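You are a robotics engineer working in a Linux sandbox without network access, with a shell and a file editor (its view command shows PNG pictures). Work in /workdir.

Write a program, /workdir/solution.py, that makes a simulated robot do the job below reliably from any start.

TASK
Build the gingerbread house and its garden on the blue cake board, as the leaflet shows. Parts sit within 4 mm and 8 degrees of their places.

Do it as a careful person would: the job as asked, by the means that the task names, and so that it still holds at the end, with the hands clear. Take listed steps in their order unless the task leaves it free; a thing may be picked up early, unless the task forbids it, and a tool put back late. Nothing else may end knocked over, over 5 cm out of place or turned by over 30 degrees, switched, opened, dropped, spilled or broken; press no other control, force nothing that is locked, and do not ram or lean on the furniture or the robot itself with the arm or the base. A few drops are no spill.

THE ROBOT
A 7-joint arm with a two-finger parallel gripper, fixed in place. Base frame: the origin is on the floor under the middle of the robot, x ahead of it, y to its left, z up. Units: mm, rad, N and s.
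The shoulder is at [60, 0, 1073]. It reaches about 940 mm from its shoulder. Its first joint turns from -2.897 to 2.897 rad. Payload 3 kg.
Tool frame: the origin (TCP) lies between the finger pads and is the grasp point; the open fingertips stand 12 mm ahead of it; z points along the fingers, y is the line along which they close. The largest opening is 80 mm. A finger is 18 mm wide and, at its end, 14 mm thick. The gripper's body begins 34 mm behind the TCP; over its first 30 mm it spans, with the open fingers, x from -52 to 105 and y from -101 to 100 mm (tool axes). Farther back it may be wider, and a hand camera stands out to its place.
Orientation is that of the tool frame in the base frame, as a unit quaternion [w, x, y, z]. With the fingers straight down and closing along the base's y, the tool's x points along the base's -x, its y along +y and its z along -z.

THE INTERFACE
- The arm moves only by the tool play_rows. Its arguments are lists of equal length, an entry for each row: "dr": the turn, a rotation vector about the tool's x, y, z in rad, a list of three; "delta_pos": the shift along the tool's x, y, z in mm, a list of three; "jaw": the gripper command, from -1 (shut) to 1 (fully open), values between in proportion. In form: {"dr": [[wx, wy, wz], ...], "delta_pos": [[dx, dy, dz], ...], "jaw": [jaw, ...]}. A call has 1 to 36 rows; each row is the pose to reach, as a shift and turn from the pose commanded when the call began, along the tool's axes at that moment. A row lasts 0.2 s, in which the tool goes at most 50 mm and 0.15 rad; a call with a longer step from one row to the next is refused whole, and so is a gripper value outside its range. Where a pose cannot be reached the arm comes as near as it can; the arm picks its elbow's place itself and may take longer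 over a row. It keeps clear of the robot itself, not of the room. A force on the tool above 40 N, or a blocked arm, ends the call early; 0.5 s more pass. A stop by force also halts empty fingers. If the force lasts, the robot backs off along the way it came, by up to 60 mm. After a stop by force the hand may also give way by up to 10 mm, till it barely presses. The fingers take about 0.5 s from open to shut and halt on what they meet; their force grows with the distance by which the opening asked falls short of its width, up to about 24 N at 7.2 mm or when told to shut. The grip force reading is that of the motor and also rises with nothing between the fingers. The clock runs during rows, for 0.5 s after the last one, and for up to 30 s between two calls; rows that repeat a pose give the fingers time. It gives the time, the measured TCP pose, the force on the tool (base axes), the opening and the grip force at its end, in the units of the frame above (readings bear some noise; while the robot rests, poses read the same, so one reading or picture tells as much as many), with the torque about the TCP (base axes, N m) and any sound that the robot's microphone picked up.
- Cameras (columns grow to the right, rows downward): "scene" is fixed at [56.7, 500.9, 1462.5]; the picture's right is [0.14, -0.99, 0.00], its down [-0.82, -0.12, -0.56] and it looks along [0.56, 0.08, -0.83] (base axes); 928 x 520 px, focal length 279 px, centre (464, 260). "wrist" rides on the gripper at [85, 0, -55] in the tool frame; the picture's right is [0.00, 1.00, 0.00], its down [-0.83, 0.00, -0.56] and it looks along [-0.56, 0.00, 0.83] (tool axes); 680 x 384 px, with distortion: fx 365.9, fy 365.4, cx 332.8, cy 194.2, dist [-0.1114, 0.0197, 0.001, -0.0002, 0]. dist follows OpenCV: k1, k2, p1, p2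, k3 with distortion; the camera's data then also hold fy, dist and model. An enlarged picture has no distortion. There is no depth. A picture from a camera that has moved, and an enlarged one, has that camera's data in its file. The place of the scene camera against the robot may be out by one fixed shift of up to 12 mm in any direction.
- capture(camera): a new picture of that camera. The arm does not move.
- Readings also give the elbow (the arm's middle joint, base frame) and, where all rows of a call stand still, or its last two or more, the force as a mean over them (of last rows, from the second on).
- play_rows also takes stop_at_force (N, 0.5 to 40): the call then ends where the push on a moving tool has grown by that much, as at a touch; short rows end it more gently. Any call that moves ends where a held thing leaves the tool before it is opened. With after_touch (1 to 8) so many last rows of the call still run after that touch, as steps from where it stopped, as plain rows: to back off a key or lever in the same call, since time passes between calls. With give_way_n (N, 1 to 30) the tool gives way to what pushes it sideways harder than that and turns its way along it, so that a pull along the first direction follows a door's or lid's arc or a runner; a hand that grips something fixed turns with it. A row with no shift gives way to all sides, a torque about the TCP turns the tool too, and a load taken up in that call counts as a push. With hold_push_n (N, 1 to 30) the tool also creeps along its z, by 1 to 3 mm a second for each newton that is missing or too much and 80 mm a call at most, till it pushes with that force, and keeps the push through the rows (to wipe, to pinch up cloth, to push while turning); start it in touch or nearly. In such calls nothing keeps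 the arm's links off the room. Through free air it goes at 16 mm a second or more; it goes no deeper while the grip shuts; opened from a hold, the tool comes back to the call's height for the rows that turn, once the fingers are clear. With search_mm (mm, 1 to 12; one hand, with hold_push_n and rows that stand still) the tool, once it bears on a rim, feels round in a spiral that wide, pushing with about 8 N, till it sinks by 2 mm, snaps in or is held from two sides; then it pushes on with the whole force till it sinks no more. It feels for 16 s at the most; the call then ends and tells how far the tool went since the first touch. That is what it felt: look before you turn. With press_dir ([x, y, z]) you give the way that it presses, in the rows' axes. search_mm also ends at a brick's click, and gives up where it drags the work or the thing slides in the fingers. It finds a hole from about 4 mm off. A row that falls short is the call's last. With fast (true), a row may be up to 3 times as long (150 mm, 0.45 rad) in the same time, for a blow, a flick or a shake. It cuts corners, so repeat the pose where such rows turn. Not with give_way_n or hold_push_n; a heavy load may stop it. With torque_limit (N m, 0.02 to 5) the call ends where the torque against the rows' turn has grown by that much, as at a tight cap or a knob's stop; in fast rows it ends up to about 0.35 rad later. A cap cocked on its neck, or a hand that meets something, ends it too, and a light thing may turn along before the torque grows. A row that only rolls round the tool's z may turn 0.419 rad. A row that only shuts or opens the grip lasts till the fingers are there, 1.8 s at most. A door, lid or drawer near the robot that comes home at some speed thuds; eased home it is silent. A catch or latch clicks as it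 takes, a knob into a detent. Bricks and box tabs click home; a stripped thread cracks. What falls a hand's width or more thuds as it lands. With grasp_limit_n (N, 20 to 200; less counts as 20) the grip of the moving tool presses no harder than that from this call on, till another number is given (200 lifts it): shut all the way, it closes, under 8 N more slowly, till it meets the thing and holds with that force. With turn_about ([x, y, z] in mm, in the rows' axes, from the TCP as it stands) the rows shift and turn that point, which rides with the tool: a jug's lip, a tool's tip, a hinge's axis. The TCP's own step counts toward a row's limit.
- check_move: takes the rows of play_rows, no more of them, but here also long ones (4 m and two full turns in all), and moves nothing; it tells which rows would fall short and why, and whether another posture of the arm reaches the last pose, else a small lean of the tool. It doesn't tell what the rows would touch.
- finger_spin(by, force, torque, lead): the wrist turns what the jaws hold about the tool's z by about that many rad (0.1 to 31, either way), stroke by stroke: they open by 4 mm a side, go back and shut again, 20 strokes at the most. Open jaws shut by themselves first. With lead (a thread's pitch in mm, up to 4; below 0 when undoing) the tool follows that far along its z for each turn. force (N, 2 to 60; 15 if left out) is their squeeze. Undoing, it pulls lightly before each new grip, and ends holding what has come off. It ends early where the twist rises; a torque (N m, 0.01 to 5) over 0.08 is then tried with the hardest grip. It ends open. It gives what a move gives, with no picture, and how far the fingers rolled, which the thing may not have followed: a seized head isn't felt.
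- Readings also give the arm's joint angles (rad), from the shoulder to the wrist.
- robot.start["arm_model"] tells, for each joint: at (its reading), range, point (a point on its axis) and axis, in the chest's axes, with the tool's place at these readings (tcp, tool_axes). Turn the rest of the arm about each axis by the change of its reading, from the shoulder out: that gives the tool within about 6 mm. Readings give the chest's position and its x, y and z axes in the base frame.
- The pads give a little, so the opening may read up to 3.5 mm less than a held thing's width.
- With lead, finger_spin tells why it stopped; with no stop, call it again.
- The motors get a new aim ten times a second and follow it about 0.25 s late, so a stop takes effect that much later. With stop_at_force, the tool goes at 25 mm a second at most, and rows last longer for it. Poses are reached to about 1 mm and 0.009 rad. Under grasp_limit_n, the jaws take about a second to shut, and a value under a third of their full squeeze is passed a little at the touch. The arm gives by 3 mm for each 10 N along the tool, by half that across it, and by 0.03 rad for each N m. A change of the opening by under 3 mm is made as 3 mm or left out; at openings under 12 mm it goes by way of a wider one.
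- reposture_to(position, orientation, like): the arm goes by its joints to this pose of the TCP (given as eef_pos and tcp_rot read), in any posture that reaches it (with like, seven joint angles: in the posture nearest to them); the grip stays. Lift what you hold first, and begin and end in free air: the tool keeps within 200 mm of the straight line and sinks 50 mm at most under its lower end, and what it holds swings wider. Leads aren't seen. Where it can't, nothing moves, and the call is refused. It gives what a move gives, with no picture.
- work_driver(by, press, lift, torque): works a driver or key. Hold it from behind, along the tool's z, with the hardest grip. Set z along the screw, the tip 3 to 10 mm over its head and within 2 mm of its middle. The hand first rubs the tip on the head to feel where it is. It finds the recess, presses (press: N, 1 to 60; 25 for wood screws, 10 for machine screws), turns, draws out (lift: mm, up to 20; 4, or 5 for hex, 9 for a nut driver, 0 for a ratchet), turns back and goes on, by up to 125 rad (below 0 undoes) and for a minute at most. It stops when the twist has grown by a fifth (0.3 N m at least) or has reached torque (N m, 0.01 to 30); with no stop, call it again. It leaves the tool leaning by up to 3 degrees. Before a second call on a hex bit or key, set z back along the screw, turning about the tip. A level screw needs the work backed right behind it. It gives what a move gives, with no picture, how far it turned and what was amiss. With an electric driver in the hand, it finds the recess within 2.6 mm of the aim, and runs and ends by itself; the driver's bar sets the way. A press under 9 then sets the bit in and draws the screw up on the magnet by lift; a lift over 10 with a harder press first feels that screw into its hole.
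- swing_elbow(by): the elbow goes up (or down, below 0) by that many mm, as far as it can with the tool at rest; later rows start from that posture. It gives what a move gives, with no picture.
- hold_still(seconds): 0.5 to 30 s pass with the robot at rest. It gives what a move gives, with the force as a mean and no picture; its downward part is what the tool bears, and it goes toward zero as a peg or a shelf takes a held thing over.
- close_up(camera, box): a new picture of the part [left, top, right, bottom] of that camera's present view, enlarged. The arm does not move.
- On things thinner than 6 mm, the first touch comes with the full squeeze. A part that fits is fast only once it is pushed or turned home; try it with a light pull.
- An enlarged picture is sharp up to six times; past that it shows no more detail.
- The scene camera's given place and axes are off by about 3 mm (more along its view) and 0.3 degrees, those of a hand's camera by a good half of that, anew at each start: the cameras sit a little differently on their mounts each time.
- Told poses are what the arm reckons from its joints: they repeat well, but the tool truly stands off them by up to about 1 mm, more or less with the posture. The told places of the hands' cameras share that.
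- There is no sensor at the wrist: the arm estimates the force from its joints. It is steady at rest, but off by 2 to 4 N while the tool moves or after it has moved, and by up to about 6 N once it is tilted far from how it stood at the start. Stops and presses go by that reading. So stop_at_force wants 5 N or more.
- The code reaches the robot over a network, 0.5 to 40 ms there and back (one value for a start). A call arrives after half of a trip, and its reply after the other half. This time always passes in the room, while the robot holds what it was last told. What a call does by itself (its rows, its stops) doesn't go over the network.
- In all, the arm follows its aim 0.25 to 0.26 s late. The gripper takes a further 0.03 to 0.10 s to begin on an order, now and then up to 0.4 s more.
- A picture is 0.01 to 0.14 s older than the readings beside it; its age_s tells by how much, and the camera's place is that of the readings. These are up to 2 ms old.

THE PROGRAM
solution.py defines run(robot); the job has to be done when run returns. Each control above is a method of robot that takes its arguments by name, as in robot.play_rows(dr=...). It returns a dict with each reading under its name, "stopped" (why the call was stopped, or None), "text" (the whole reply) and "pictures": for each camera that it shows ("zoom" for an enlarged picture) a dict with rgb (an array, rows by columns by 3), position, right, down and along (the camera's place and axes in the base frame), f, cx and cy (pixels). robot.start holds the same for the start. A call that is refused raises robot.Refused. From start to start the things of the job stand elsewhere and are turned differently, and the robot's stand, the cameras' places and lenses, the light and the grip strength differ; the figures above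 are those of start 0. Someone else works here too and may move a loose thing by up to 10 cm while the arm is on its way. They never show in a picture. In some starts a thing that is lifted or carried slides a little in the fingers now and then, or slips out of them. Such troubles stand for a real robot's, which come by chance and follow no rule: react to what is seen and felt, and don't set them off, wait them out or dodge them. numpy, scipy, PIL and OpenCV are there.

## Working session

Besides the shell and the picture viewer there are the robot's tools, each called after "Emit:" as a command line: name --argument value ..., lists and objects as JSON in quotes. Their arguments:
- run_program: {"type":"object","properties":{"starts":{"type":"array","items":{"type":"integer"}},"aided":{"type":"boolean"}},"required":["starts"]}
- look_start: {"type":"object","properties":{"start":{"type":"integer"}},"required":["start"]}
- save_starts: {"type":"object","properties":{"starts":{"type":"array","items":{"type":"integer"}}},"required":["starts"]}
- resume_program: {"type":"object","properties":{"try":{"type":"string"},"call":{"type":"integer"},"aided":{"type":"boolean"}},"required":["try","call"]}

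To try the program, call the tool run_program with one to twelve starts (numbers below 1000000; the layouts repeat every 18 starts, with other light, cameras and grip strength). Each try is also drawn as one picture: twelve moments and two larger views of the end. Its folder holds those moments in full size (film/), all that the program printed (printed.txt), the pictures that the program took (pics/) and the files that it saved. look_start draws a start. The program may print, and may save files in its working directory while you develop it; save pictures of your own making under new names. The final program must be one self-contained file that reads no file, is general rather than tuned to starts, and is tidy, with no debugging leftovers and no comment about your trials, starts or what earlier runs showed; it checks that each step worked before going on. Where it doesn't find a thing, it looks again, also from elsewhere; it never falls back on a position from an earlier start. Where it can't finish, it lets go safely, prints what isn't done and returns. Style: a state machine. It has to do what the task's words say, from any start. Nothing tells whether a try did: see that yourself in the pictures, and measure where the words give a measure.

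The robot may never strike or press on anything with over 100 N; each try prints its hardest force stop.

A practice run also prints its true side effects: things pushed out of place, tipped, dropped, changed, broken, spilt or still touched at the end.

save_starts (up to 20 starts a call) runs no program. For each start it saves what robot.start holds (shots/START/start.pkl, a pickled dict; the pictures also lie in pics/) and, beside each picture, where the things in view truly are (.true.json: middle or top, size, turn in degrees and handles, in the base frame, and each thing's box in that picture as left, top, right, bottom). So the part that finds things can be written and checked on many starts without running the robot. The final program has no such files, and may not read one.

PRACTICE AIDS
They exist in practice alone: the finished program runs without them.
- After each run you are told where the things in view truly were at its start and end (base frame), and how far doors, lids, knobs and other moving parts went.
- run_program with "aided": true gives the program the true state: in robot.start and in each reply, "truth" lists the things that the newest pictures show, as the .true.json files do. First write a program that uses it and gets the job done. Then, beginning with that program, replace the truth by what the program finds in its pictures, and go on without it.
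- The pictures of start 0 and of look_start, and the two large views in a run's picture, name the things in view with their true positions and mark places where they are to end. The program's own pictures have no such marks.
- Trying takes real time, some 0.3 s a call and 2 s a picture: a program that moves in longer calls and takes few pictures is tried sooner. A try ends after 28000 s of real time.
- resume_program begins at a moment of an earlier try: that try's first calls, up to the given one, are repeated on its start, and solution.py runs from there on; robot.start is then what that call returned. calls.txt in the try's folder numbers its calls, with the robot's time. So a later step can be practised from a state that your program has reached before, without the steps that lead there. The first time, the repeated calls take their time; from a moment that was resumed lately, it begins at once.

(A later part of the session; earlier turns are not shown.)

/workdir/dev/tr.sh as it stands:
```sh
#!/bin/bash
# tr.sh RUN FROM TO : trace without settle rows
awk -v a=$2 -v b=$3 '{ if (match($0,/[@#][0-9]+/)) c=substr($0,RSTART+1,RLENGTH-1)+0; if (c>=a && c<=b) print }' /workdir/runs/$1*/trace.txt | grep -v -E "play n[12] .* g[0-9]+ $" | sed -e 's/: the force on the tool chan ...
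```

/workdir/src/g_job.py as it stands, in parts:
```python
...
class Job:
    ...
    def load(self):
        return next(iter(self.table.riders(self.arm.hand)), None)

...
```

```bash
cd /workdir; dev/tr.sh 028_start6 708 724 | cut -c1-120; dev/tr.sh 028_start16 600 613 | cut -c1-120; grep -h "fence" runs/02[23]_*/squeeze.txt | cut -c1-330; cd dev; python3 - <<'E'
import pickle,glob
for d in sorted(glob.glob('/workdir/runs/028_*')):
    L=pickle.load(open(d+'/log.pkl','rb')); J=[e for e in L if e[0]=='call' and e[2]=='play_rows']
    o=[];last=80
    for e in J:
        j=(e[3]['jaw'][-1]+1)*40
        if j<last and e[4]['grasp_force']>1.5: o.append('%.0f'%e[4]['grasp_force'])
        last=j
    print(d[-7:],' '.join(o))
E
```

```text
   #708 play n3 d[0,0,0] f[-0.8,0,-2.1] w77.8 g0 
   #709 play n3 d[0,0,0] f[-1.1,-0.1,-1.9] w73.9 g0 
   #711 play n17 d[26.2,332.9,47.9] f[-1.4,-0.7,-0.6] w73.9 g0 
   #712 swin n0 d[0] f[-1.7,-1.1,-0.5] w73.9 g0 
  fit rack [713,714] 0.78 [0 0.7 0.8|0 0 0]
  fit fence [713,714] 0.92 [0.1 -0.1 0.1|0.2 0 0.2] err[-1.3,-0.7,1.3] 1 t0
GRASP @714 t1014 real1568 
   #715 play n3 d[0.2,-0.4,42.1] f[-1.1,0.2,0.3] w73.9 g0 
  fit fence [716,717] 0.91 [0 -0.1 0|0 0 -0.2] err[-1.3,-0.8,1.3] 0 t0
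   #720 play n10 d[0.1,0.1,27.8] f[0,0.2,-0.2] w73.9 g0 
   #721 play n3 d[0,0,0] f[-0.1,0.1,-0.2] w62.7 g0 
   #722 play n3 d[0,0,0] f[0,0.2,-0.3] w58.9 g0 stopped in row 3: the held thing left the tool; the commanded pose is no
   #723 play n3 d[0,0,0] f[0.2,0.2,-0.3] w73.9 g0 
   #724 play n7 d[-0.1,-0.2,-27.8] f[-2.3,-0.8,-2.0] w73.9 g0 
SEEK @724 t1026 real1580 
   #600 play n21 d[264.9,366.2,49.0] f[0.6,0.3,0.3] w73.5 g0 
  fit rack [601,602] 0.77 [0.1 -2.2 0.9|0 0 0]
  fit fence [601,602] 0.92 [0 -0.1 0.1|0.2 0.1 0.1] err[0,-0.9,1.4] 0 t0
GRASP @602 t900 real1421 
   #603 play n3 d[2.1,-0.1,41.3] f[0.6,0.6,-0.6] w73.5 g0 
  fit fence [604,605] 0.92 [-0.2 -0.2 0|0 0 0] err[-0.3,-1.0,1.4] 0 t0
   #610 play n10 d[0.2,-0.1,27.8] f[0.5,-0.2,0.3] w73.5 g0 
   #611 play n3 d[0,0,0] f[0.5,-0.2,0.2] w62.6 g0 
   #612 play n3 d[0,0,0] f[0.5,-0.2,0.3] w58.9 g0 stopped in row 3: the held thing left the tool; the commanded pose is 
   #613 play n3 d[0,0,0] f[0.5,-0.2,0.3] w73.8 g0 
fence edges two w60 o74: 59.7>60.0/0.3(60.0/0) 59.3>60.0/3.4(60.0/0) 58.9>60.0/3.3(60.0/0) 58.5>58.1/0.0(60.0/0) 58.1>58.1/0.0(60.0/0) 57.7>58.1/0.0(60.0/0) 57.3>57.0/0.0(60.0/0) 56.9>57.0/0.1(60.0/0) 56.5>56.2/0.1(60.0/0) 56.1>56.2/0.0(60.0/0) 55.7>56.2/0.0(60.0/0) 55.3>55.1/0.0(60.0/0)
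fence edges direct w60 o74: 59.7>60.0/0.0(60.0/0) 59.3>60.0/3.2(60.0/0) 58.9>58.9/0.1(60.0/0) 58.5>58.1/0.1(60.0/0) 58.1>58.1/0.1(60.0/0) 57.7>58.1/0.1(60.0/0) 57.3>57.0/0.3(60.0/0) 56.9>57.0/0.0(60.0/0) 56.5>55.9/0.0(60.0/0) 56.1>55.9/0.1(60.0/0) 55.7>55.9/0.0(60.0/0) 55.3>55.1/0.1(60.0/0)
fence no grip
fence no grip
fence no grip
fence no grip
fence edges two w60 o74: 59.7>60.1/0.5(60.1/0) 59.3>60.1/4.3(60.1/0) 58.9>60.1/4.7(60.1/0) 58.5>58.0/0.1(60.1/0) 58.1>58.0/0.0(60.1/0) 57.7>58.0/0.0(60.1/0) 57.3>56.9/0.0(60.1/0) 56.9>56.9/0.0(60.1/0) 56.5>56.0/0.0(60.1/0) 56.1>56.0/0.1(60.1/0) 55.7>56.0/0.0(60.1/0) 55.3>55.0/0.1(60.1/0)
fence edges direct w60 o74: 59.7>60.1/0.0(60.1/0) 59.3>60.1/5.1(60.1/0) 58.9>60.1/4.2(60.1/0) 58.5>58.0/0.0(60.1/0) 58.1>58.0/0.1(60.1/0) 57.7>58.0/0.0(60.1/0) 57.3>56.9/0.1(60.1/0) 56.9>56.9/0.0(60.1/0) 56.5>56.0/0.1(60.1/0) 56.1>56.0/0.1(60.1/0) 55.7>56.0/0.1(60.1/0) 55.3>55.0/0.0(60.1/0)
fence (1, 200) w7 o21: 4.5>4.6/0CRASH
fence (3, 20) w7 o21: 4.5>4.2/0CRASH
fence (1, 200) w7 o21: 4.5>4.3/0CRASH
fence (3, 20) w7 o21: 4.5>4.0/0CRASH
fence (1, 200) w7 o21: 4.5>4.1/0CRASH
fence (3, 20) w7 o21: 4.5>4.0/0STOPCRASH
fence (1, 200) w7 o21: 4.5>4.2/0CRASH
fence (3, 20) w7 o21: 4.5>3.6/0CRASH
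start10 17 13 16 14 14 15 12 15 8 10 10 10 10 10 9 10 4
start11 15 24 24 23 13 12 13 11 7 7 8 8 8 9 10 7
start12 18 13 16 20 17 16 12 10 9 10 10 13 10 13 12 4 5 15 20
start13 14 14 14 13 12 11 10 6 7 8 6 7 7 9 6 4
start16 20 13 13 13 11 10 10 6 8 9 9 9 8 9 10
start17 19 19 19 12 10 9 10 6 6 6 6 6 8 8 8 2
start33 19 21 21 24 20 19 20 12 12 17 12 16 16 14 14 4 4 17 19
_start6 9 10 10 9 10 8 8 7 4 5 6 6 6 6 6 6
```

```bash
cd /workdir && ls && wc -l src/*.py && cat src/d_arm.py && cat dev/ex11.py && cat dev/sq.py
```

```text
data
dev
m.png
m0.png
m1.png
m2.png
mont.py
pics
runs
shots
solution.py
src
src_bak2
src_bak3
src_bak4
start0
  296 src/a_geometry.py
  169 src/b_shapes.py
  357 src/c_vision.py
  187 src/d_arm.py
  282 src/e_plan.py
  141 src/f_table.py
  390 src/g_job.py
 1822 total

# ------------------------------------------------------------------------------ the arm

SHOULDER = np.array([60.0, 0.0, 1073.0])
FULL_STRETCH = 716.0            # from the shoulder to the wrist
CAMERA = pose((85, 0, -55), np.array([[0, -0.826, -0.564], [1, 0, 0], [0, -0.564, 0.826]]))
CAMERA_PITCH = rad(34.3)        # between the fingers and the camera's line of sight
PADS = pose((0, 0, 3))          # the middle of the pads
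WHOLE = {'wrist': (0, 0, 680, 384), 'scene': (0, 0, 928, 520)}
MOST_ROWS = 30


def pointing(yaw, tilt=0.0):
    """Fingers down with the camera looking toward yaw, then tilted toward where it looks."""
    return turned(Z, yaw) @ turned(Y, -tilt) @ pose(turn=np.diag([-1.0, 1.0, -1.0]))


def looking_at(target, yaw, pitch, distance):
    """The tool's pose from which the camera sees the target, pitch away from straight down."""
    T = pointing(yaw, pitch - CAMERA_PITCH)
    return shifted(T, target - apply(T @ CAMERA, Z * distance))


def bearing(point):
    return heading(point - SHOULDER)


def radius(point):
    return np.linalg.norm((point - SHOULDER)[:2])


def around_shoulder(angle, distance):
    """The point of the table at this bearing and radius."""
    return np.r_[SHOULDER[:2] + distance * np.array([np.cos(angle), np.sin(angle)]), RACK_TOP]


def easy_pose(angle):
    """A pose high over the table at this bearing, with every joint well within its range."""
    return shifted(pointing(angle + np.pi / 4), around_shoulder(angle, 470) + Z * 270)


def posture(T):
    """With the elbow up: the wrist's distance from the shoulder, its bend, and its roll from mid-range."""
    x, z = T[:3, 0], T[:3, 2]
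    line = T[:3, 3] - 207 * z - SHOULDER
    line -= 88 * unit(line - (line @ z) * z)
    stretch = np.linalg.norm(line)
    at_wrist = np.arccos(np.clip((393 ** 2 + stretch ** 2 - 327 ** 2) / (2 * 393 * stretch), -1, 1))
    pitch = np.arcsin(line[2] / stretch) - at_wrist - 0.21
    forearm = unit(line * [1, 1, 0]) * np.cos(pitch) + Z * np.sin(pitch)
    level, hinge = unit(np.cross(Z, line)), np.cross(forearm, z)
    side = np.sign(hinge @ level)
    hinge = side * hinge + 0.6 * level
    roll = np.arctan2(z @ np.cross(hinge, x), hinge @ x)
    return stretch, side * np.arccos(forearm @ z), wrapped(0.75 * np.pi + roll)


def strain(T):
    """How awkward a pose is for the arm; infinite if it is out of the question."""
    stretch, bend, roll = posture(T)
    if stretch > FULL_STRETCH or bend < -0.55 or abs(roll) > 2.7:
        return np.inf
    return (max(stretch - 650, 0) / 25) ** 2 + (max(0.45 - bend, 0) / 0.35) ** 2 + (max(abs(roll) - 2, 0) / 0.35) ** 2


def sweep(A, B, stride, turn, eased=False):
    """Poses from A to B, a stride and a turn apart at most, the way round that the wrist allows."""
    def attitude(T):
        axis = np.cross(-Z, T[:3, 2])
        lean = unit(axis) * np.arctan2(np.linalg.norm(axis), -T[2, 2])
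        return np.r_[T[:3, 3], lean, heading(-(pose(turn=-lean) @ T)[:3, 0])]

    start, change = attitude(A), attitude(B) - attitude(A)
    allowed = wrapped(bearing(B[:3, 3]) - bearing(A[:3, 3])) - (posture(B)[2] - posture(A)[2])
    change[6] = allowed + wrapped(change[6] - allowed) if gap(A, B)[1] > 0.3 else wrapped(change[6])
    count = max(np.linalg.norm(change[:3]) / stride, (np.linalg.norm(change[3:6]) + abs(change[6])) / turn, 1e-6)
    shares = np.linspace(0, 1, int(np.ceil(count * 1.5 + 1 if eased else count)) + 1)[1:]
    shares = shares ** 2 * (3 - 2 * shares) if eased else shares
    return [pose(at[:3], at[3:6]) @ pointing(at[6]) for at in start + shares[:, None] * change]


class Arm:
    """Moves the tool, works the jaws and takes pictures."""

    def __init__(self, robot):
        self.robot = robot
        self.opening = 80.0
        self.hand = Body(hand_shape(80), np.eye(4))
        self.correction, self.gains = np.eye(4), np.ones(3)
        self._note(robot.start)
        self.commanded = self.T

    def _note(self, reply):
        self.width, self.grip_force, self.elbow = reply['width'], reply['grasp_force'], np.array(reply['elbow'])
        self.hand.T = pose(reply['eef_pos'], Rotation.from_quat(np.roll(reply['tcp_rot'], -1)).as_matrix())
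        self.hand.shape = hand_shape(round(self.width))

    @property
    def T(self):
        return self.hand.T

    @property
    def holding(self):
        return self.grip_force > 0.7 and self.width > self.opening + 0.3

    def _rows(self, poses):
        steps = np.array([twist(inverse(self.commanded) @ T) for T in poses])
        for before, turn in zip(steps[:, 3:], steps[1:, 3:]):
            turn[:] = min(turn, turn - 2 * np.pi * unit(turn), key=lambda way: np.linalg.norm(way - before))
        return dict(delta_pos=steps[:, :3].tolist(), dr=steps[:, 3:].tolist(), jaw=[self.opening / 40 - 1] * len(poses))

    def _play(self, poses, **options):
        for some in np.array_split(np.array(poses), -(-len(poses) // MOST_ROWS)):
            reply = self.robot.play_rows(**self._rows(some), **options)
            self._note(reply)
            # The joints stick and slip, so one reading tells only roughly what is commanded.
            self.commanded = self.T if reply['stopped'] else between(some[-1], self.T, 0.4)
            if reply['stopped']:
                return False
        return True

    def _through(self, goals, *pace):
        return [T for A, B in zip([self.commanded, *goals], goals) for T in sweep(A, B, *pace)]

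    def reaches(self, *goals):
        """Whether the arm can go through these poses in turn."""
        try:
            return 'would fall short' not in self.robot.check_move(**self._rows(self._through(goals, 400, 1.0)))
        except self.robot.Refused:
            return False

    def move(self, *goals):
        """Straight moves through free air; tells whether the arm arrived."""
        free = self._play(self._through(goals, 45, 0.14, True))
        distance, angle = gap(self.T, goals[-1])
        return free and distance < 6 and angle < 0.05

    def settle(self, goal, point=(0, 0, 0)):
        """Goes to a pose close by, until a point that rides with the tool is well in its place."""
        for _ in range(4):
            miss = apply(goal, point) - apply(self.T, point)
            if np.linalg.norm(miss * [1, 1, 0.4]) < 0.55 and gap(self.T, goal)[1] < 0.009:
                break
            self.move(goal)

    def creep(self, shift, stride, force=6.0):
        """A slow straight shift that ends at a touch; tells whether it went all the way."""
        return self._play(sweep(self.commanded, shifted(self.commanded, shift), stride, 1), stop_at_force=force)

    def jaws(self, opening):
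        self.opening = float(np.clip(opening, 0, 80))
        self._play([self.commanded] * 3)

    def home_jaws(self):
        """The jaws step by whole millimetres from where they stand; from their end stop they come to exact openings."""
        for opening in (74, 77.7, 80):
            self.jaws(opening)

    def raise_elbow(self):
        """Brings the elbow back over the line to the wrist if it has strayed to the side."""
        wrist = apply(self.T, Z * -207)
        if abs((self.elbow - SHOULDER) @ unit(np.cross(Z, wrist - SHOULDER))) > 45:
            self._note(self.robot.swing_elbow(by=100))

    def look(self, camera='wrist', box=None):
        """An undistorted picture of a part of the camera's view, by default of all."""
        reply = self.robot.close_up(camera=camera, box=[int(edge) for edge in box or WHOLE[camera]])
        picture, hand = reply['pictures']['zoom'], Body(self.hand.shape, self.T)
        return View(picture, hand, self.correction, self.gains) if camera == 'wrist' else View(picture, hand)

    def look_closer(self, body, whole, margin):
        """An enlarged picture of a body that the whole view shows, in a list; none if it would gain nothing."""
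        pixels, depth = whole.project(apply(body.T, body.shape.wires))
        shown = whole.holds(pixels)
        if not shown.any():
            return []
        # The raw picture, in which the box is given, has a longer focal length at its middle.
        flat = (pixels[shown] - whole.middle) / whole.focal
        pixels = whole.middle + 366 * flat * (1 - 0.1 * np.minimum((flat ** 2).sum(1, keepdims=True), 1))
        low, high = pixels.min(0), pixels.max(0)
        share = max(((high - low + 2 * margin * 366 / depth[shown].min()) / whole.size).max(), 1 / 4)
        if share > 0.8:
            return []
        size = np.array(WHOLE['wrist'][2:])
        corner = np.clip((low + high - share * size) / 2, 0, (1 - share) * size)
        return [self.look(box=[*corner, *(corner + share * size)])]


def _exp(self):
    arm, table = self.arm, self.table
    variant = int(table.board.T[0,3] > 504 or table.board.T[0,3] < 0)
    out=[f'variant {variant}']
    def jaw(o, **k):
        arm.opening=float(np.clip(o,0,80)); r=arm.robot.play_rows(**arm._rows([arm.commanded]*3),**k); arm._note(r)
        if r['stopped']: arm.commanded=arm.T
        return r
    def test(part, G, mode, squeezes, ref, label):
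        class K: pass
        obstacles=table.others(part)
        G=[g for g in G if strain(part.T@g.pose)<np.inf]
        G=sorted(G,key=lambda g:strain(part.T@g.pose)+g.cost)[:60]
        G=[(room_for_hand(part.T@g.pose,Z,g.width,obstacles),g) for g in G[:40]]
        G=[(c+strain(part.T@g.pose)+g.cost,o,g) for (c,o),g in G if c<np.inf and arm.reaches(easy_pose(bearing(part.centre)),shifted(part.T@g.pose,Z*70),part.T@g.pose)]
        if not G: out.append(f'{part.name} no grip'); return
        _,o,grip=min(G,key=lambda t:t[0]); w=grip.width
        arm.jaws(o)
        if not self.travel(shifted(part.T@grip.pose,Z*70)): out.append(f'{part.name} no way'); return
        views=self.look_at(part)
        ok=(table.follow(part.carrier,views,6) and table.refit(part,views,SNUG,3)) if part.carrier else table.refit_loose(part,views)
        if not ok: out.append(f'{part.name} not seen'); return
        arm.settle(shifted(part.T@grip.pose,Z*35)); arm.creep(-Z*35,3); arm.settle(part.T@grip.pose)
        line=f'{part.name} {label} w{w} o{o}:'
        for tag,pre,a,limit in squeezes:
            if pre: jaw(pre,grasp_limit_n=limit)
            if mode=='fly':
                arm.opening=float(a); r=arm.robot.play_rows(**arm._rows([shifted(arm.commanded,Z*0.6*(-1)**len(line))]),grasp_limit_n=limit); arm._note(r)
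            else: r=jaw(a,grasp_limit_n=limit)
            line+=' %s>%.1f/%.1f'%(tag,r['width'],r['grasp_force'])
            if r['stopped']: line+='STOP'; arm.commanded=arm.T
            if 'heard' in r['text']: line+='CRASH'; break
            if mode!='fly': jaw(o)
        out.append(line); jaw(o,grasp_limit_n=200); arm.creep(Z*50,5)
    def of(n): return [p for p in table.parts if n in p.name and p.found]
    F=of('fence')
    test(F[0],grips(60,BY_EDGES,[(0,0,23)],SLIGHT),'',[('two62',62.2,59.3,200)]*14+[('lim62',62.2,59.3,20)]*10+[('direct',0,59.3,200)]*10,0,'edges')
    test(F[1],grips(7,BY_FACES,[(-18,0,28),(18,0,28)],STEEP),'',[('two10',10,6.3,200)]*14+[('lim10',10,6.3,20)]*10+[('direct',0,6.3,200)]*10,0,'faces')
    S=of('stick')[0]
    test(S,S.kind.grips,'',[('full',0,0,200)],0,'')
    D=of('door')[0]
    test(D,D.kind.grips,'fly',[('%g'%a,p,a,200) for a in (28.4,27,25) for p in (80,74,68,60,52,44,36)],0,'')
    open('squeeze.txt','w').write('\n'.join(out)+'\n')
Job.choose=_exp
import sys,itertools,glob
for f in sorted(glob.glob(f'/workdir/runs/{sys.argv[1]}_*/squeeze.txt')):
    print('==',f.split('/')[3])
    for l in open(f):
        if ':' not in l:
            if 'variant' not in l: print(l.strip())
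            continue
        h,t=l.strip().split(':'); it=[x.split('>') for x in t.split()]
        def show(g):
            g=[v for _,v in g]
            if 'door' in h or len(g)<4: return ','.join(g)
            odd=[f'#{i}:{v}' for i,v in enumerate(g) if not v[-1].isdigit()]; ok=[v for v in g if v[-1].isdigit()]
            W=[float(v.split('/')[0]) for v in ok]; N=[float(v.split('/')[1]) for v in ok]
            return f'n{len(ok)} w{min(W):g}-{max(W):g} N'+','.join('%.0f'%n for n in N)+' '+' '.join(odd)
        print(h.split(' w')[0],' '.join(a+'>'+show(g) for a,g in itertools.groupby(it,key=lambda x:x[0])))
```

```bash
cd /workdir && cat src/g_job.py
```

```text
# ------------------------------------------------------------------------------ the job

HOVER = 70.0        # over a grip, for the look before and after
MOST_TRIES = 6      # for each seat
NUDGES = [(0, 0), (0, 0), *[(r * np.cos(a), r * np.sin(a)) for r in (0.8, 1.6) for a in np.arange(5) * 2.5 + r]]


class Job:
    """The state machine: each state is a method that returns the next one."""

    def __init__(self, robot):
        self.arm, self.table = Arm(robot), Table()
        self.steps = leaflet_steps(self.table.board)
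        self.plan = None
        self.views = []         # pictures that the next state goes on with
        self.guesses = []       # where a part that went missing may be
        self.gates = []         # those that the part in the hand has still to pass
        self.attempts = 0       # at the first of them
        self.board_searches = 0

    def run(self):
        state = self.find_board
        while state:
            state = state()

    # -- helpers

    @property
    def seats(self):
        return [seat for step in self.steps for seat in step]

    @property
    def open_seats(self):
        """The free seats of the first step that is not done."""
        return next(filter(None, ([seat for seat in step if not seat.part] for step in self.steps)), [])

    @property
    def load(self):
        return next(iter(self.table.riders(self.arm.hand)), None)

    def follow_route(self, goal):
        path = route(self.arm.hand, self.load, goal, self.table.bodies)
        if not (path and self.arm.reaches(*path) and self.arm.move(*path)):
            return False
        self.arm.raise_elbow()
        return True

    def travel(self, goal):
        """Goes to a pose round everything that is known, if need be by way of an easy pose; tells whether it arrived."""
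        if self.follow_route(goal):
            return True
        easy = easy_pose(bearing(self.arm.T[:3, 3]))
        return ((self.arm.holding or not self.load) and self.arm.reaches(easy, goal)
                and self.follow_route(easy) and self.follow_route(goal))

    def view_of(self, target, swing=0.0, pitch=0.35, distance=440):
        """A picture of a point in a list, if need be from nearer the robot; it is empty if the arm cannot get there."""
        for ease in (0, 0.25, 0.5):
            if self.travel(looking_at(target, bearing(target) + swing * (1 - ease), pitch + ease, distance)):
                return [self.arm.look()]
        return []

    def look_at(self, body, margin=8):
        """The whole view from where the hand is, and an enlarged one of a body."""
        whole = self.arm.look()
        return [whole, *self.arm.look_closer(body, whole, margin)]

    def first_workable(self, candidates):
        for plan in itertools.islice(candidates, 60):
            fetch = [] if self.load else [plan.pick(HOVER), plan.pick(), plan.pick(HOVER)]
            if self.arm.reaches(easy_pose(bearing(plan.part.centre)), *fetch, plan.place(HOVER), plan.place()):
                return plan
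        return None

    def detours(self, parts, seats):
        """Plans that park a part where it can be taken anew with a grip that suits its seat."""
        for part in parts:
            for place in self.table.parking(part):
                parked = Part(part.name, place.T)
                if not place.has(part) and self.first_workable(plans([parked], seats, self.table.others(part))):
                    yield from itertools.islice(plans([part], [place], self.table.bodies), 12)

    # -- states that find things

    def find_board(self):
        arm, table = self.arm, self.table
        self.board_searches += 1
        table.locate(table.board, [arm.look('scene')], SHOULDER, 1200)
        arm.move(shifted(arm.T, Z * max(1100 - arm.T[2, 3], 0)))
        guesses = [table.board.centre] * table.board.found
        guesses += [around_shoulder(angle, 580) for angle in bearing(arm.T[:3, 3]) + np.arange(0, -3, -0.6)]
        for guess in guesses:
            self.views = self.view_of(guess)
            if self.views and table.locate(table.board, self.views, guess, 600):
                arm.gains = arm.gains * white_balance(table.board, self.views)
                self.views[0].adjust(arm.correction, arm.gains)
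                return self.find_leaflet
        return self.finish

    def find_leaflet(self):
        table, middle = self.table, self.table.board.centre
        behind = around_shoulder(bearing(middle), radius(middle) + 220) + Z * 130
        for swing in (0, 0.4, -0.4):
            if table.locate(table.leaflet, self.views + self.view_of(behind, swing, 1.0, 480), middle, 450):
                break
        return self.calibrate_camera

    def calibrate_camera(self):
        arm, table = self.arm, self.table
        close = [view for swing, pitch in ((1.1, 0.6), (0, 0.1), (-1.1, 0.6))
                 for view in self.view_of(table.board.centre, swing, pitch, 260)]
        if fit(table.board, self.views + close, table.bodies, FLAT, 10) < 0.6 * SEEN:
            return self.find_board if self.board_searches < 3 else self.finish
        arm.correction = calibrate(table.board, self.views + close, table.bodies)
        return self.survey

    def survey(self):
        """Looks to both sides of the board for whatever has not been found."""
        table, middle = self.table, self.table.board.centre
        for swing, farther in ((0.6, 0), (0.9, 0), (0.4, 150), (0.3, -150)):
            missing = [body for body in (table.rack, *table.riders(None), table.tray) if not body.found]
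            if not missing:
                break
            for side in (-1, 1):
                self.views += self.view_of(around_shoulder(bearing(middle) + side * swing, radius(middle) + farther))
            for body in missing:
                if self.plan and body in table.parts:
                    guesses = [seat.T for seat in table.parking(body) if seat.base is table.rack]
                    table.identify(body, self.views, guesses + table.sightings(body, self.views, middle, 600))
                else:
                    table.locate(body, self.views, middle, 600)
        return self.choose

    def seek(self):
        """Looks from three sides for a part that is not where it was taken to be."""
        table, part = self.table, self.plan.part
        middle = np.r_[part.centre[:2], RACK_TOP + 20]
        views = [view for swing in (0, 1.1, -1.1) for view in self.view_of(middle, swing, 0.5, 330)]
        for body in (table.board, table.rack, table.tray):
            if np.linalg.norm(body.centre - middle) < 220 and not table.follow(body, views, 6):
                table.locate(body, views, body.centre, 350)
        guesses = [part.T, *self.guesses, *table.sightings(part, views, middle, 220)]
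        if table.identify(part, views, guesses):
            return self.examine
        part.put(NOWHERE, None)
        self.guesses = []
        return self.choose

    def examine(self):
        """Looks closely at how the part that was sought stands or lies."""
        table, part = self.table, self.plan.part
        middle, views = part.centre, []
        for swing in (-0.9, 0.9):
            for whole in self.view_of(middle, swing, 0.65, 260):
                views += self.arm.look_closer(part, whole, 20) or [whole]
        guesses = [part.T, *(T for T in self.guesses if gap(T, part.T)[0] < 40)]
        table.identify(part, views, guesses + table.sightings(part, views, middle, part.shape.radius + 30))
        for seat in self.open_seats:
            if seat.has(part):
                seat.part = part
        self.guesses = []
        return self.choose

    # -- states that fetch a part

    def choose(self):
        table, seats = self.table, [seat for seat in self.open_seats if seat.tries < MOST_TRIES]
        if not seats:
            return self.finish
        used = [seat.part for seat in self.seats]
        parts = [part for part in table.parts if part not in used and part.name in [seat.name for seat in seats]]
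        ready = [part for part in parts if part.found and table.free_to_lift(part)]
        plan = self.first_workable(plans(ready, seats, table.bodies)) or self.first_workable(self.detours(ready, seats))
        if plan:
            self.plan = plan
            (plan.seat if plan.seat in seats else seats[0]).tries += 1
            return self.approach
        if all(part.found for part in parts):
            return self.finish
        for seat in seats:
            seat.tries += MOST_TRIES // 2
        self.views = []
        return self.survey

    def approach(self):
        arm, table, plan, part = self.arm, self.table, self.plan, self.plan.part
        if part.kind.brittle:
            arm.home_jaws()
        arm.jaws(plan.pick_opening)
        if not self.travel(plan.pick(HOVER)):
            return self.choose
        expected, self.views = part.T, self.look_at(part)
        if part.carrier:
            seen = table.follow(part.carrier, self.views, 6) and table.refit(part, self.views, SNUG, 3)
        else:
            seen = table.refit_loose(part, self.views)
        if not seen:
            return self.seek
        return self.grasp if gap(part.T, expected)[0] < 8 else self.choose

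    def grasp(self):
        arm, table, plan, part = self.arm, self.table, self.plan, self.plan.part
        height = plan.depth + 8
        arm.move(plan.pick(height))
        views = self.look_at(part)
        if not table.refit(part, views, np.multiply(SNUG, 0.6), 2.5):
            return self.seek
        arm.settle(plan.pick(height))
        if arm.creep(-Z * height, 3):
            arm.settle(plan.pick())
            arm.jaws(plan.grip.width + 3)
            arm.jaws(plan.grip.width - part.kind.squeeze)
            if arm.holding and arm.width < plan.grip.width + 2.4:
                self.guesses = [part.T]
                # The pads centre and square the part; its other errors stay.
                error = twist(inverse(plan.pick()) @ arm.T) * [1, 0, 1, 0, 1, 0]
                part.put(arm.T @ inverse(plan.grip.pose @ pose(error[:3], error[3:])), arm.hand)
                return self.lift
            arm.jaws(plan.pick_opening)
        arm.creep(Z * height, 4, 8)
        return self.seek

    def lift(self):
        arm = self.arm
        for height, stride in ((16, 3), (25, 5)):
            arm.creep(Z * height, stride, 10)
            if not arm.holding:
                return self.lost
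        return self.carry

    def lost(self):
        """The part has slipped out of the fingers."""
        arm, plan, part = self.arm, self.plan, self.plan.part
        self.guesses.append(plan.seated)
        fallen = shifted(part.T, Z * (RACK_TOP - part.T[2, 3]))
        part.put(min(fallen, *self.guesses, key=lambda T: gap(T, fallen)[0] + 30 * (T is fallen)), None)
        arm.jaws(plan.pick_opening)
        arm.creep(Z * 50, 5, 10)
        return self.seek

    # -- states that set a part in

    def target(self, height, nudge=(0, 0), swivel=0.0):
        """The tool's pose that holds the part at a height over its seat."""
        return self.plan.over(height) @ pose((*nudge, 0), Z * swivel) @ inverse(self.load.local)

    def height(self):
        """How high the part in the hand is over its seat."""
        return (inverse(self.plan.over()) @ self.load.T)[2, 3]

    def go_to_height(self, height):
        if abs(height - self.height()) > 1:
            self.arm.creep(self.plan.way * (height - self.height()), 4, 9)

    def lookout(self):
        """The height from which the part in the hand and its seat are first looked at."""
        heights = self.plan.seat.gates[0].top + np.arange(25, 101, 15)
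        return next((height for height in heights if self.plan.hidden(height, self.table.bodies) < 0.25), heights[0])

    def easiest(self, *poses):
        """Of poses of the tool, the one that suits the arm best and leaves the hand the most room."""
        obstacles = self.table.others(self.load)
        return min(poses, key=lambda T: strain(T) - clearance(Body(self.arm.hand.shape, T), obstacles, 10))

    def entry(self, height, nudge=(0, 0)):
        """The target for the next gate, turned as that asks, the way that is nearest."""
        poses = [self.target(height, nudge, side * self.gates[0].swivel) for side in (-1, 1)]
        return min(poses, key=lambda T: gap(T, self.arm.T)[1])

    def watch(self):
        """Refits the part in the hand and its seat to fresh pictures; tells whether the seat's base was seen."""
        arm, table, part, seat = self.arm, self.table, self.load, self.plan.seat
        views = self.look_at(part, 14)
        table.refit_held(part, self.plan.grip.squash, views, arm.T @ PADS)
        seen = seat.base is TABLE or table.follow(seat.base, views[:1])
        if seat.mate:
            table.refit(seat.mate.part, views, (0.3, 0.5, 0.1, 0.003, 0.002, 0.005), 2.5)
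        return seen

    def sound(self):
        """Sets the part down on its socket's rim, to square it and to feel how far it hangs from the fingers."""
        rim, part = self.gates[0].top, self.load
        self.go_to_height(rim + 16)
        self.arm.settle(self.easiest(self.target(rim + 16, (0, 5)), self.target(rim + 16, (0, -5))))
        if not self.arm.creep(self.plan.way * -20, 1.5, 7):
            part.T = shifted(part.T, Z * (rim + 0.5 - self.height()))
        self.go_to_height(rim + 5)

    def carry(self):
        table, seat = self.table, self.plan.seat
        self.gates, self.attempts = list(seat.gates), 0
        for looked_again in (False, True):
            height, swivel = self.lookout(), self.gates[0].swivel
            arrived = self.travel(self.easiest(self.target(height, swivel=swivel), self.target(height, swivel=-swivel)))
            if not self.arm.holding:
                return self.lost
            if not arrived:
                return self.put_back
            if self.watch() or looked_again:
                break
            views = self.view_of(seat.base.centre) + self.view_of(seat.base.centre, 0.8)
            if not (table.follow(seat.base, views, 8) or table.locate(seat.base, views, seat.base.centre, 350)):
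                return self.put_back
        return self.insert

    def insert(self):
        arm, plan, gate = self.arm, self.plan, self.gates[0]
        self.go_to_height(gate.top + 3)
        self.watch()
        self.go_to_height(gate.top + 3)
        arm.settle(self.entry(gate.top + 3, NUDGES[self.attempts]), self.load.local[:3, 3])
        goal = gate.passed - 2.5 if self.gates[1:] else 0 if plan.drop else -2
        arm.creep(plan.way * (goal - self.height()), 1.5, 9)
        if not arm.holding:
            return self.lost
        self.watch()
        if self.height() > gate.passed:
            return self.back_off
        self.gates, self.attempts = self.gates[1:], 0
        if not self.gates:
            return self.release
        arm.settle(self.target(self.height()))
        return self.insert

    def back_off(self):
        """The part has stopped short: it has caught on something, or hangs lower than it was taken to."""
        seat = self.plan.seat
        self.attempts += 1
        if self.attempts == len(NUDGES):
            self.go_to_height(seat.gates[0].top + 15)
            return self.put_back
        if seat.rim and not self.gates[1:] and self.attempts % 4 == 1 and not self.load.kind.brittle:
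            self.sound()
        if self.gates[0] is seat.gates[0]:
            self.go_to_height(self.lookout())
            self.watch()
        return self.insert if self.arm.holding else self.lost

    def put_back(self):
        """Finds a place to park the part in the hand."""
        table, plan = self.table, self.plan
        if not self.arm.holding:
            return self.lost
        if plan.seat not in self.seats:
            return self.set_down
        parking = self.first_workable(plans([plan.part], table.parking(plan.part), table.bodies, plan.grip))
        if not parking:
            return self.set_down
        self.plan = parking
        return self.carry

    def set_down(self):
        """Lowers the part until it rests on whatever is under it, and lets go."""
        arm, plan, part = self.arm, self.plan, self.plan.part
        arm.creep(Z * (TABLE_TOP - 3 - apply(part.T, part.shape.corners)[:, 2].min()), 4, 7)
        arm.jaws(plan.grip.width + 9)
        part.put(part.T, None)
        arm.creep(Z * (plan.depth + 12), 4, 8)
        return self.seek

    def release(self):
        arm, plan = self.arm, self.plan
        arm.jaws(plan.place_opening)
        plan.part.put(plan.seated, None if plan.seat.base is TABLE else plan.seat.base)
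        self.guesses = []
        arm.creep(plan.way * (plan.depth + 12), 4, 8)
        return self.check

    def check(self):
        """Looks whether the part sits in its place now that it is let go."""
        arm, table, plan, part = self.arm, self.table, self.plan, self.plan.part
        if any(map(self.travel, viewpoints(part, arm.T, table.bodies))):
            views = self.look_at(part)
            if part.carrier:
                table.follow(part.carrier, views)
            if table.identify(part, views, [plan.seated]) and plan.seat.has(part):
                plan.seat.part = part
                return self.choose
        self.guesses = [plan.seated]
        return self.seek

    def finish(self):
        self.travel(easy_pose(bearing(self.arm.T[:3, 3])))
        undone = [seat.name for seat in self.seats if not seat.part]
        print('Not done: ' + ', '.join(undone) if undone else 'The house and its garden are built.')


def run(robot):
    Job(robot).run()
```

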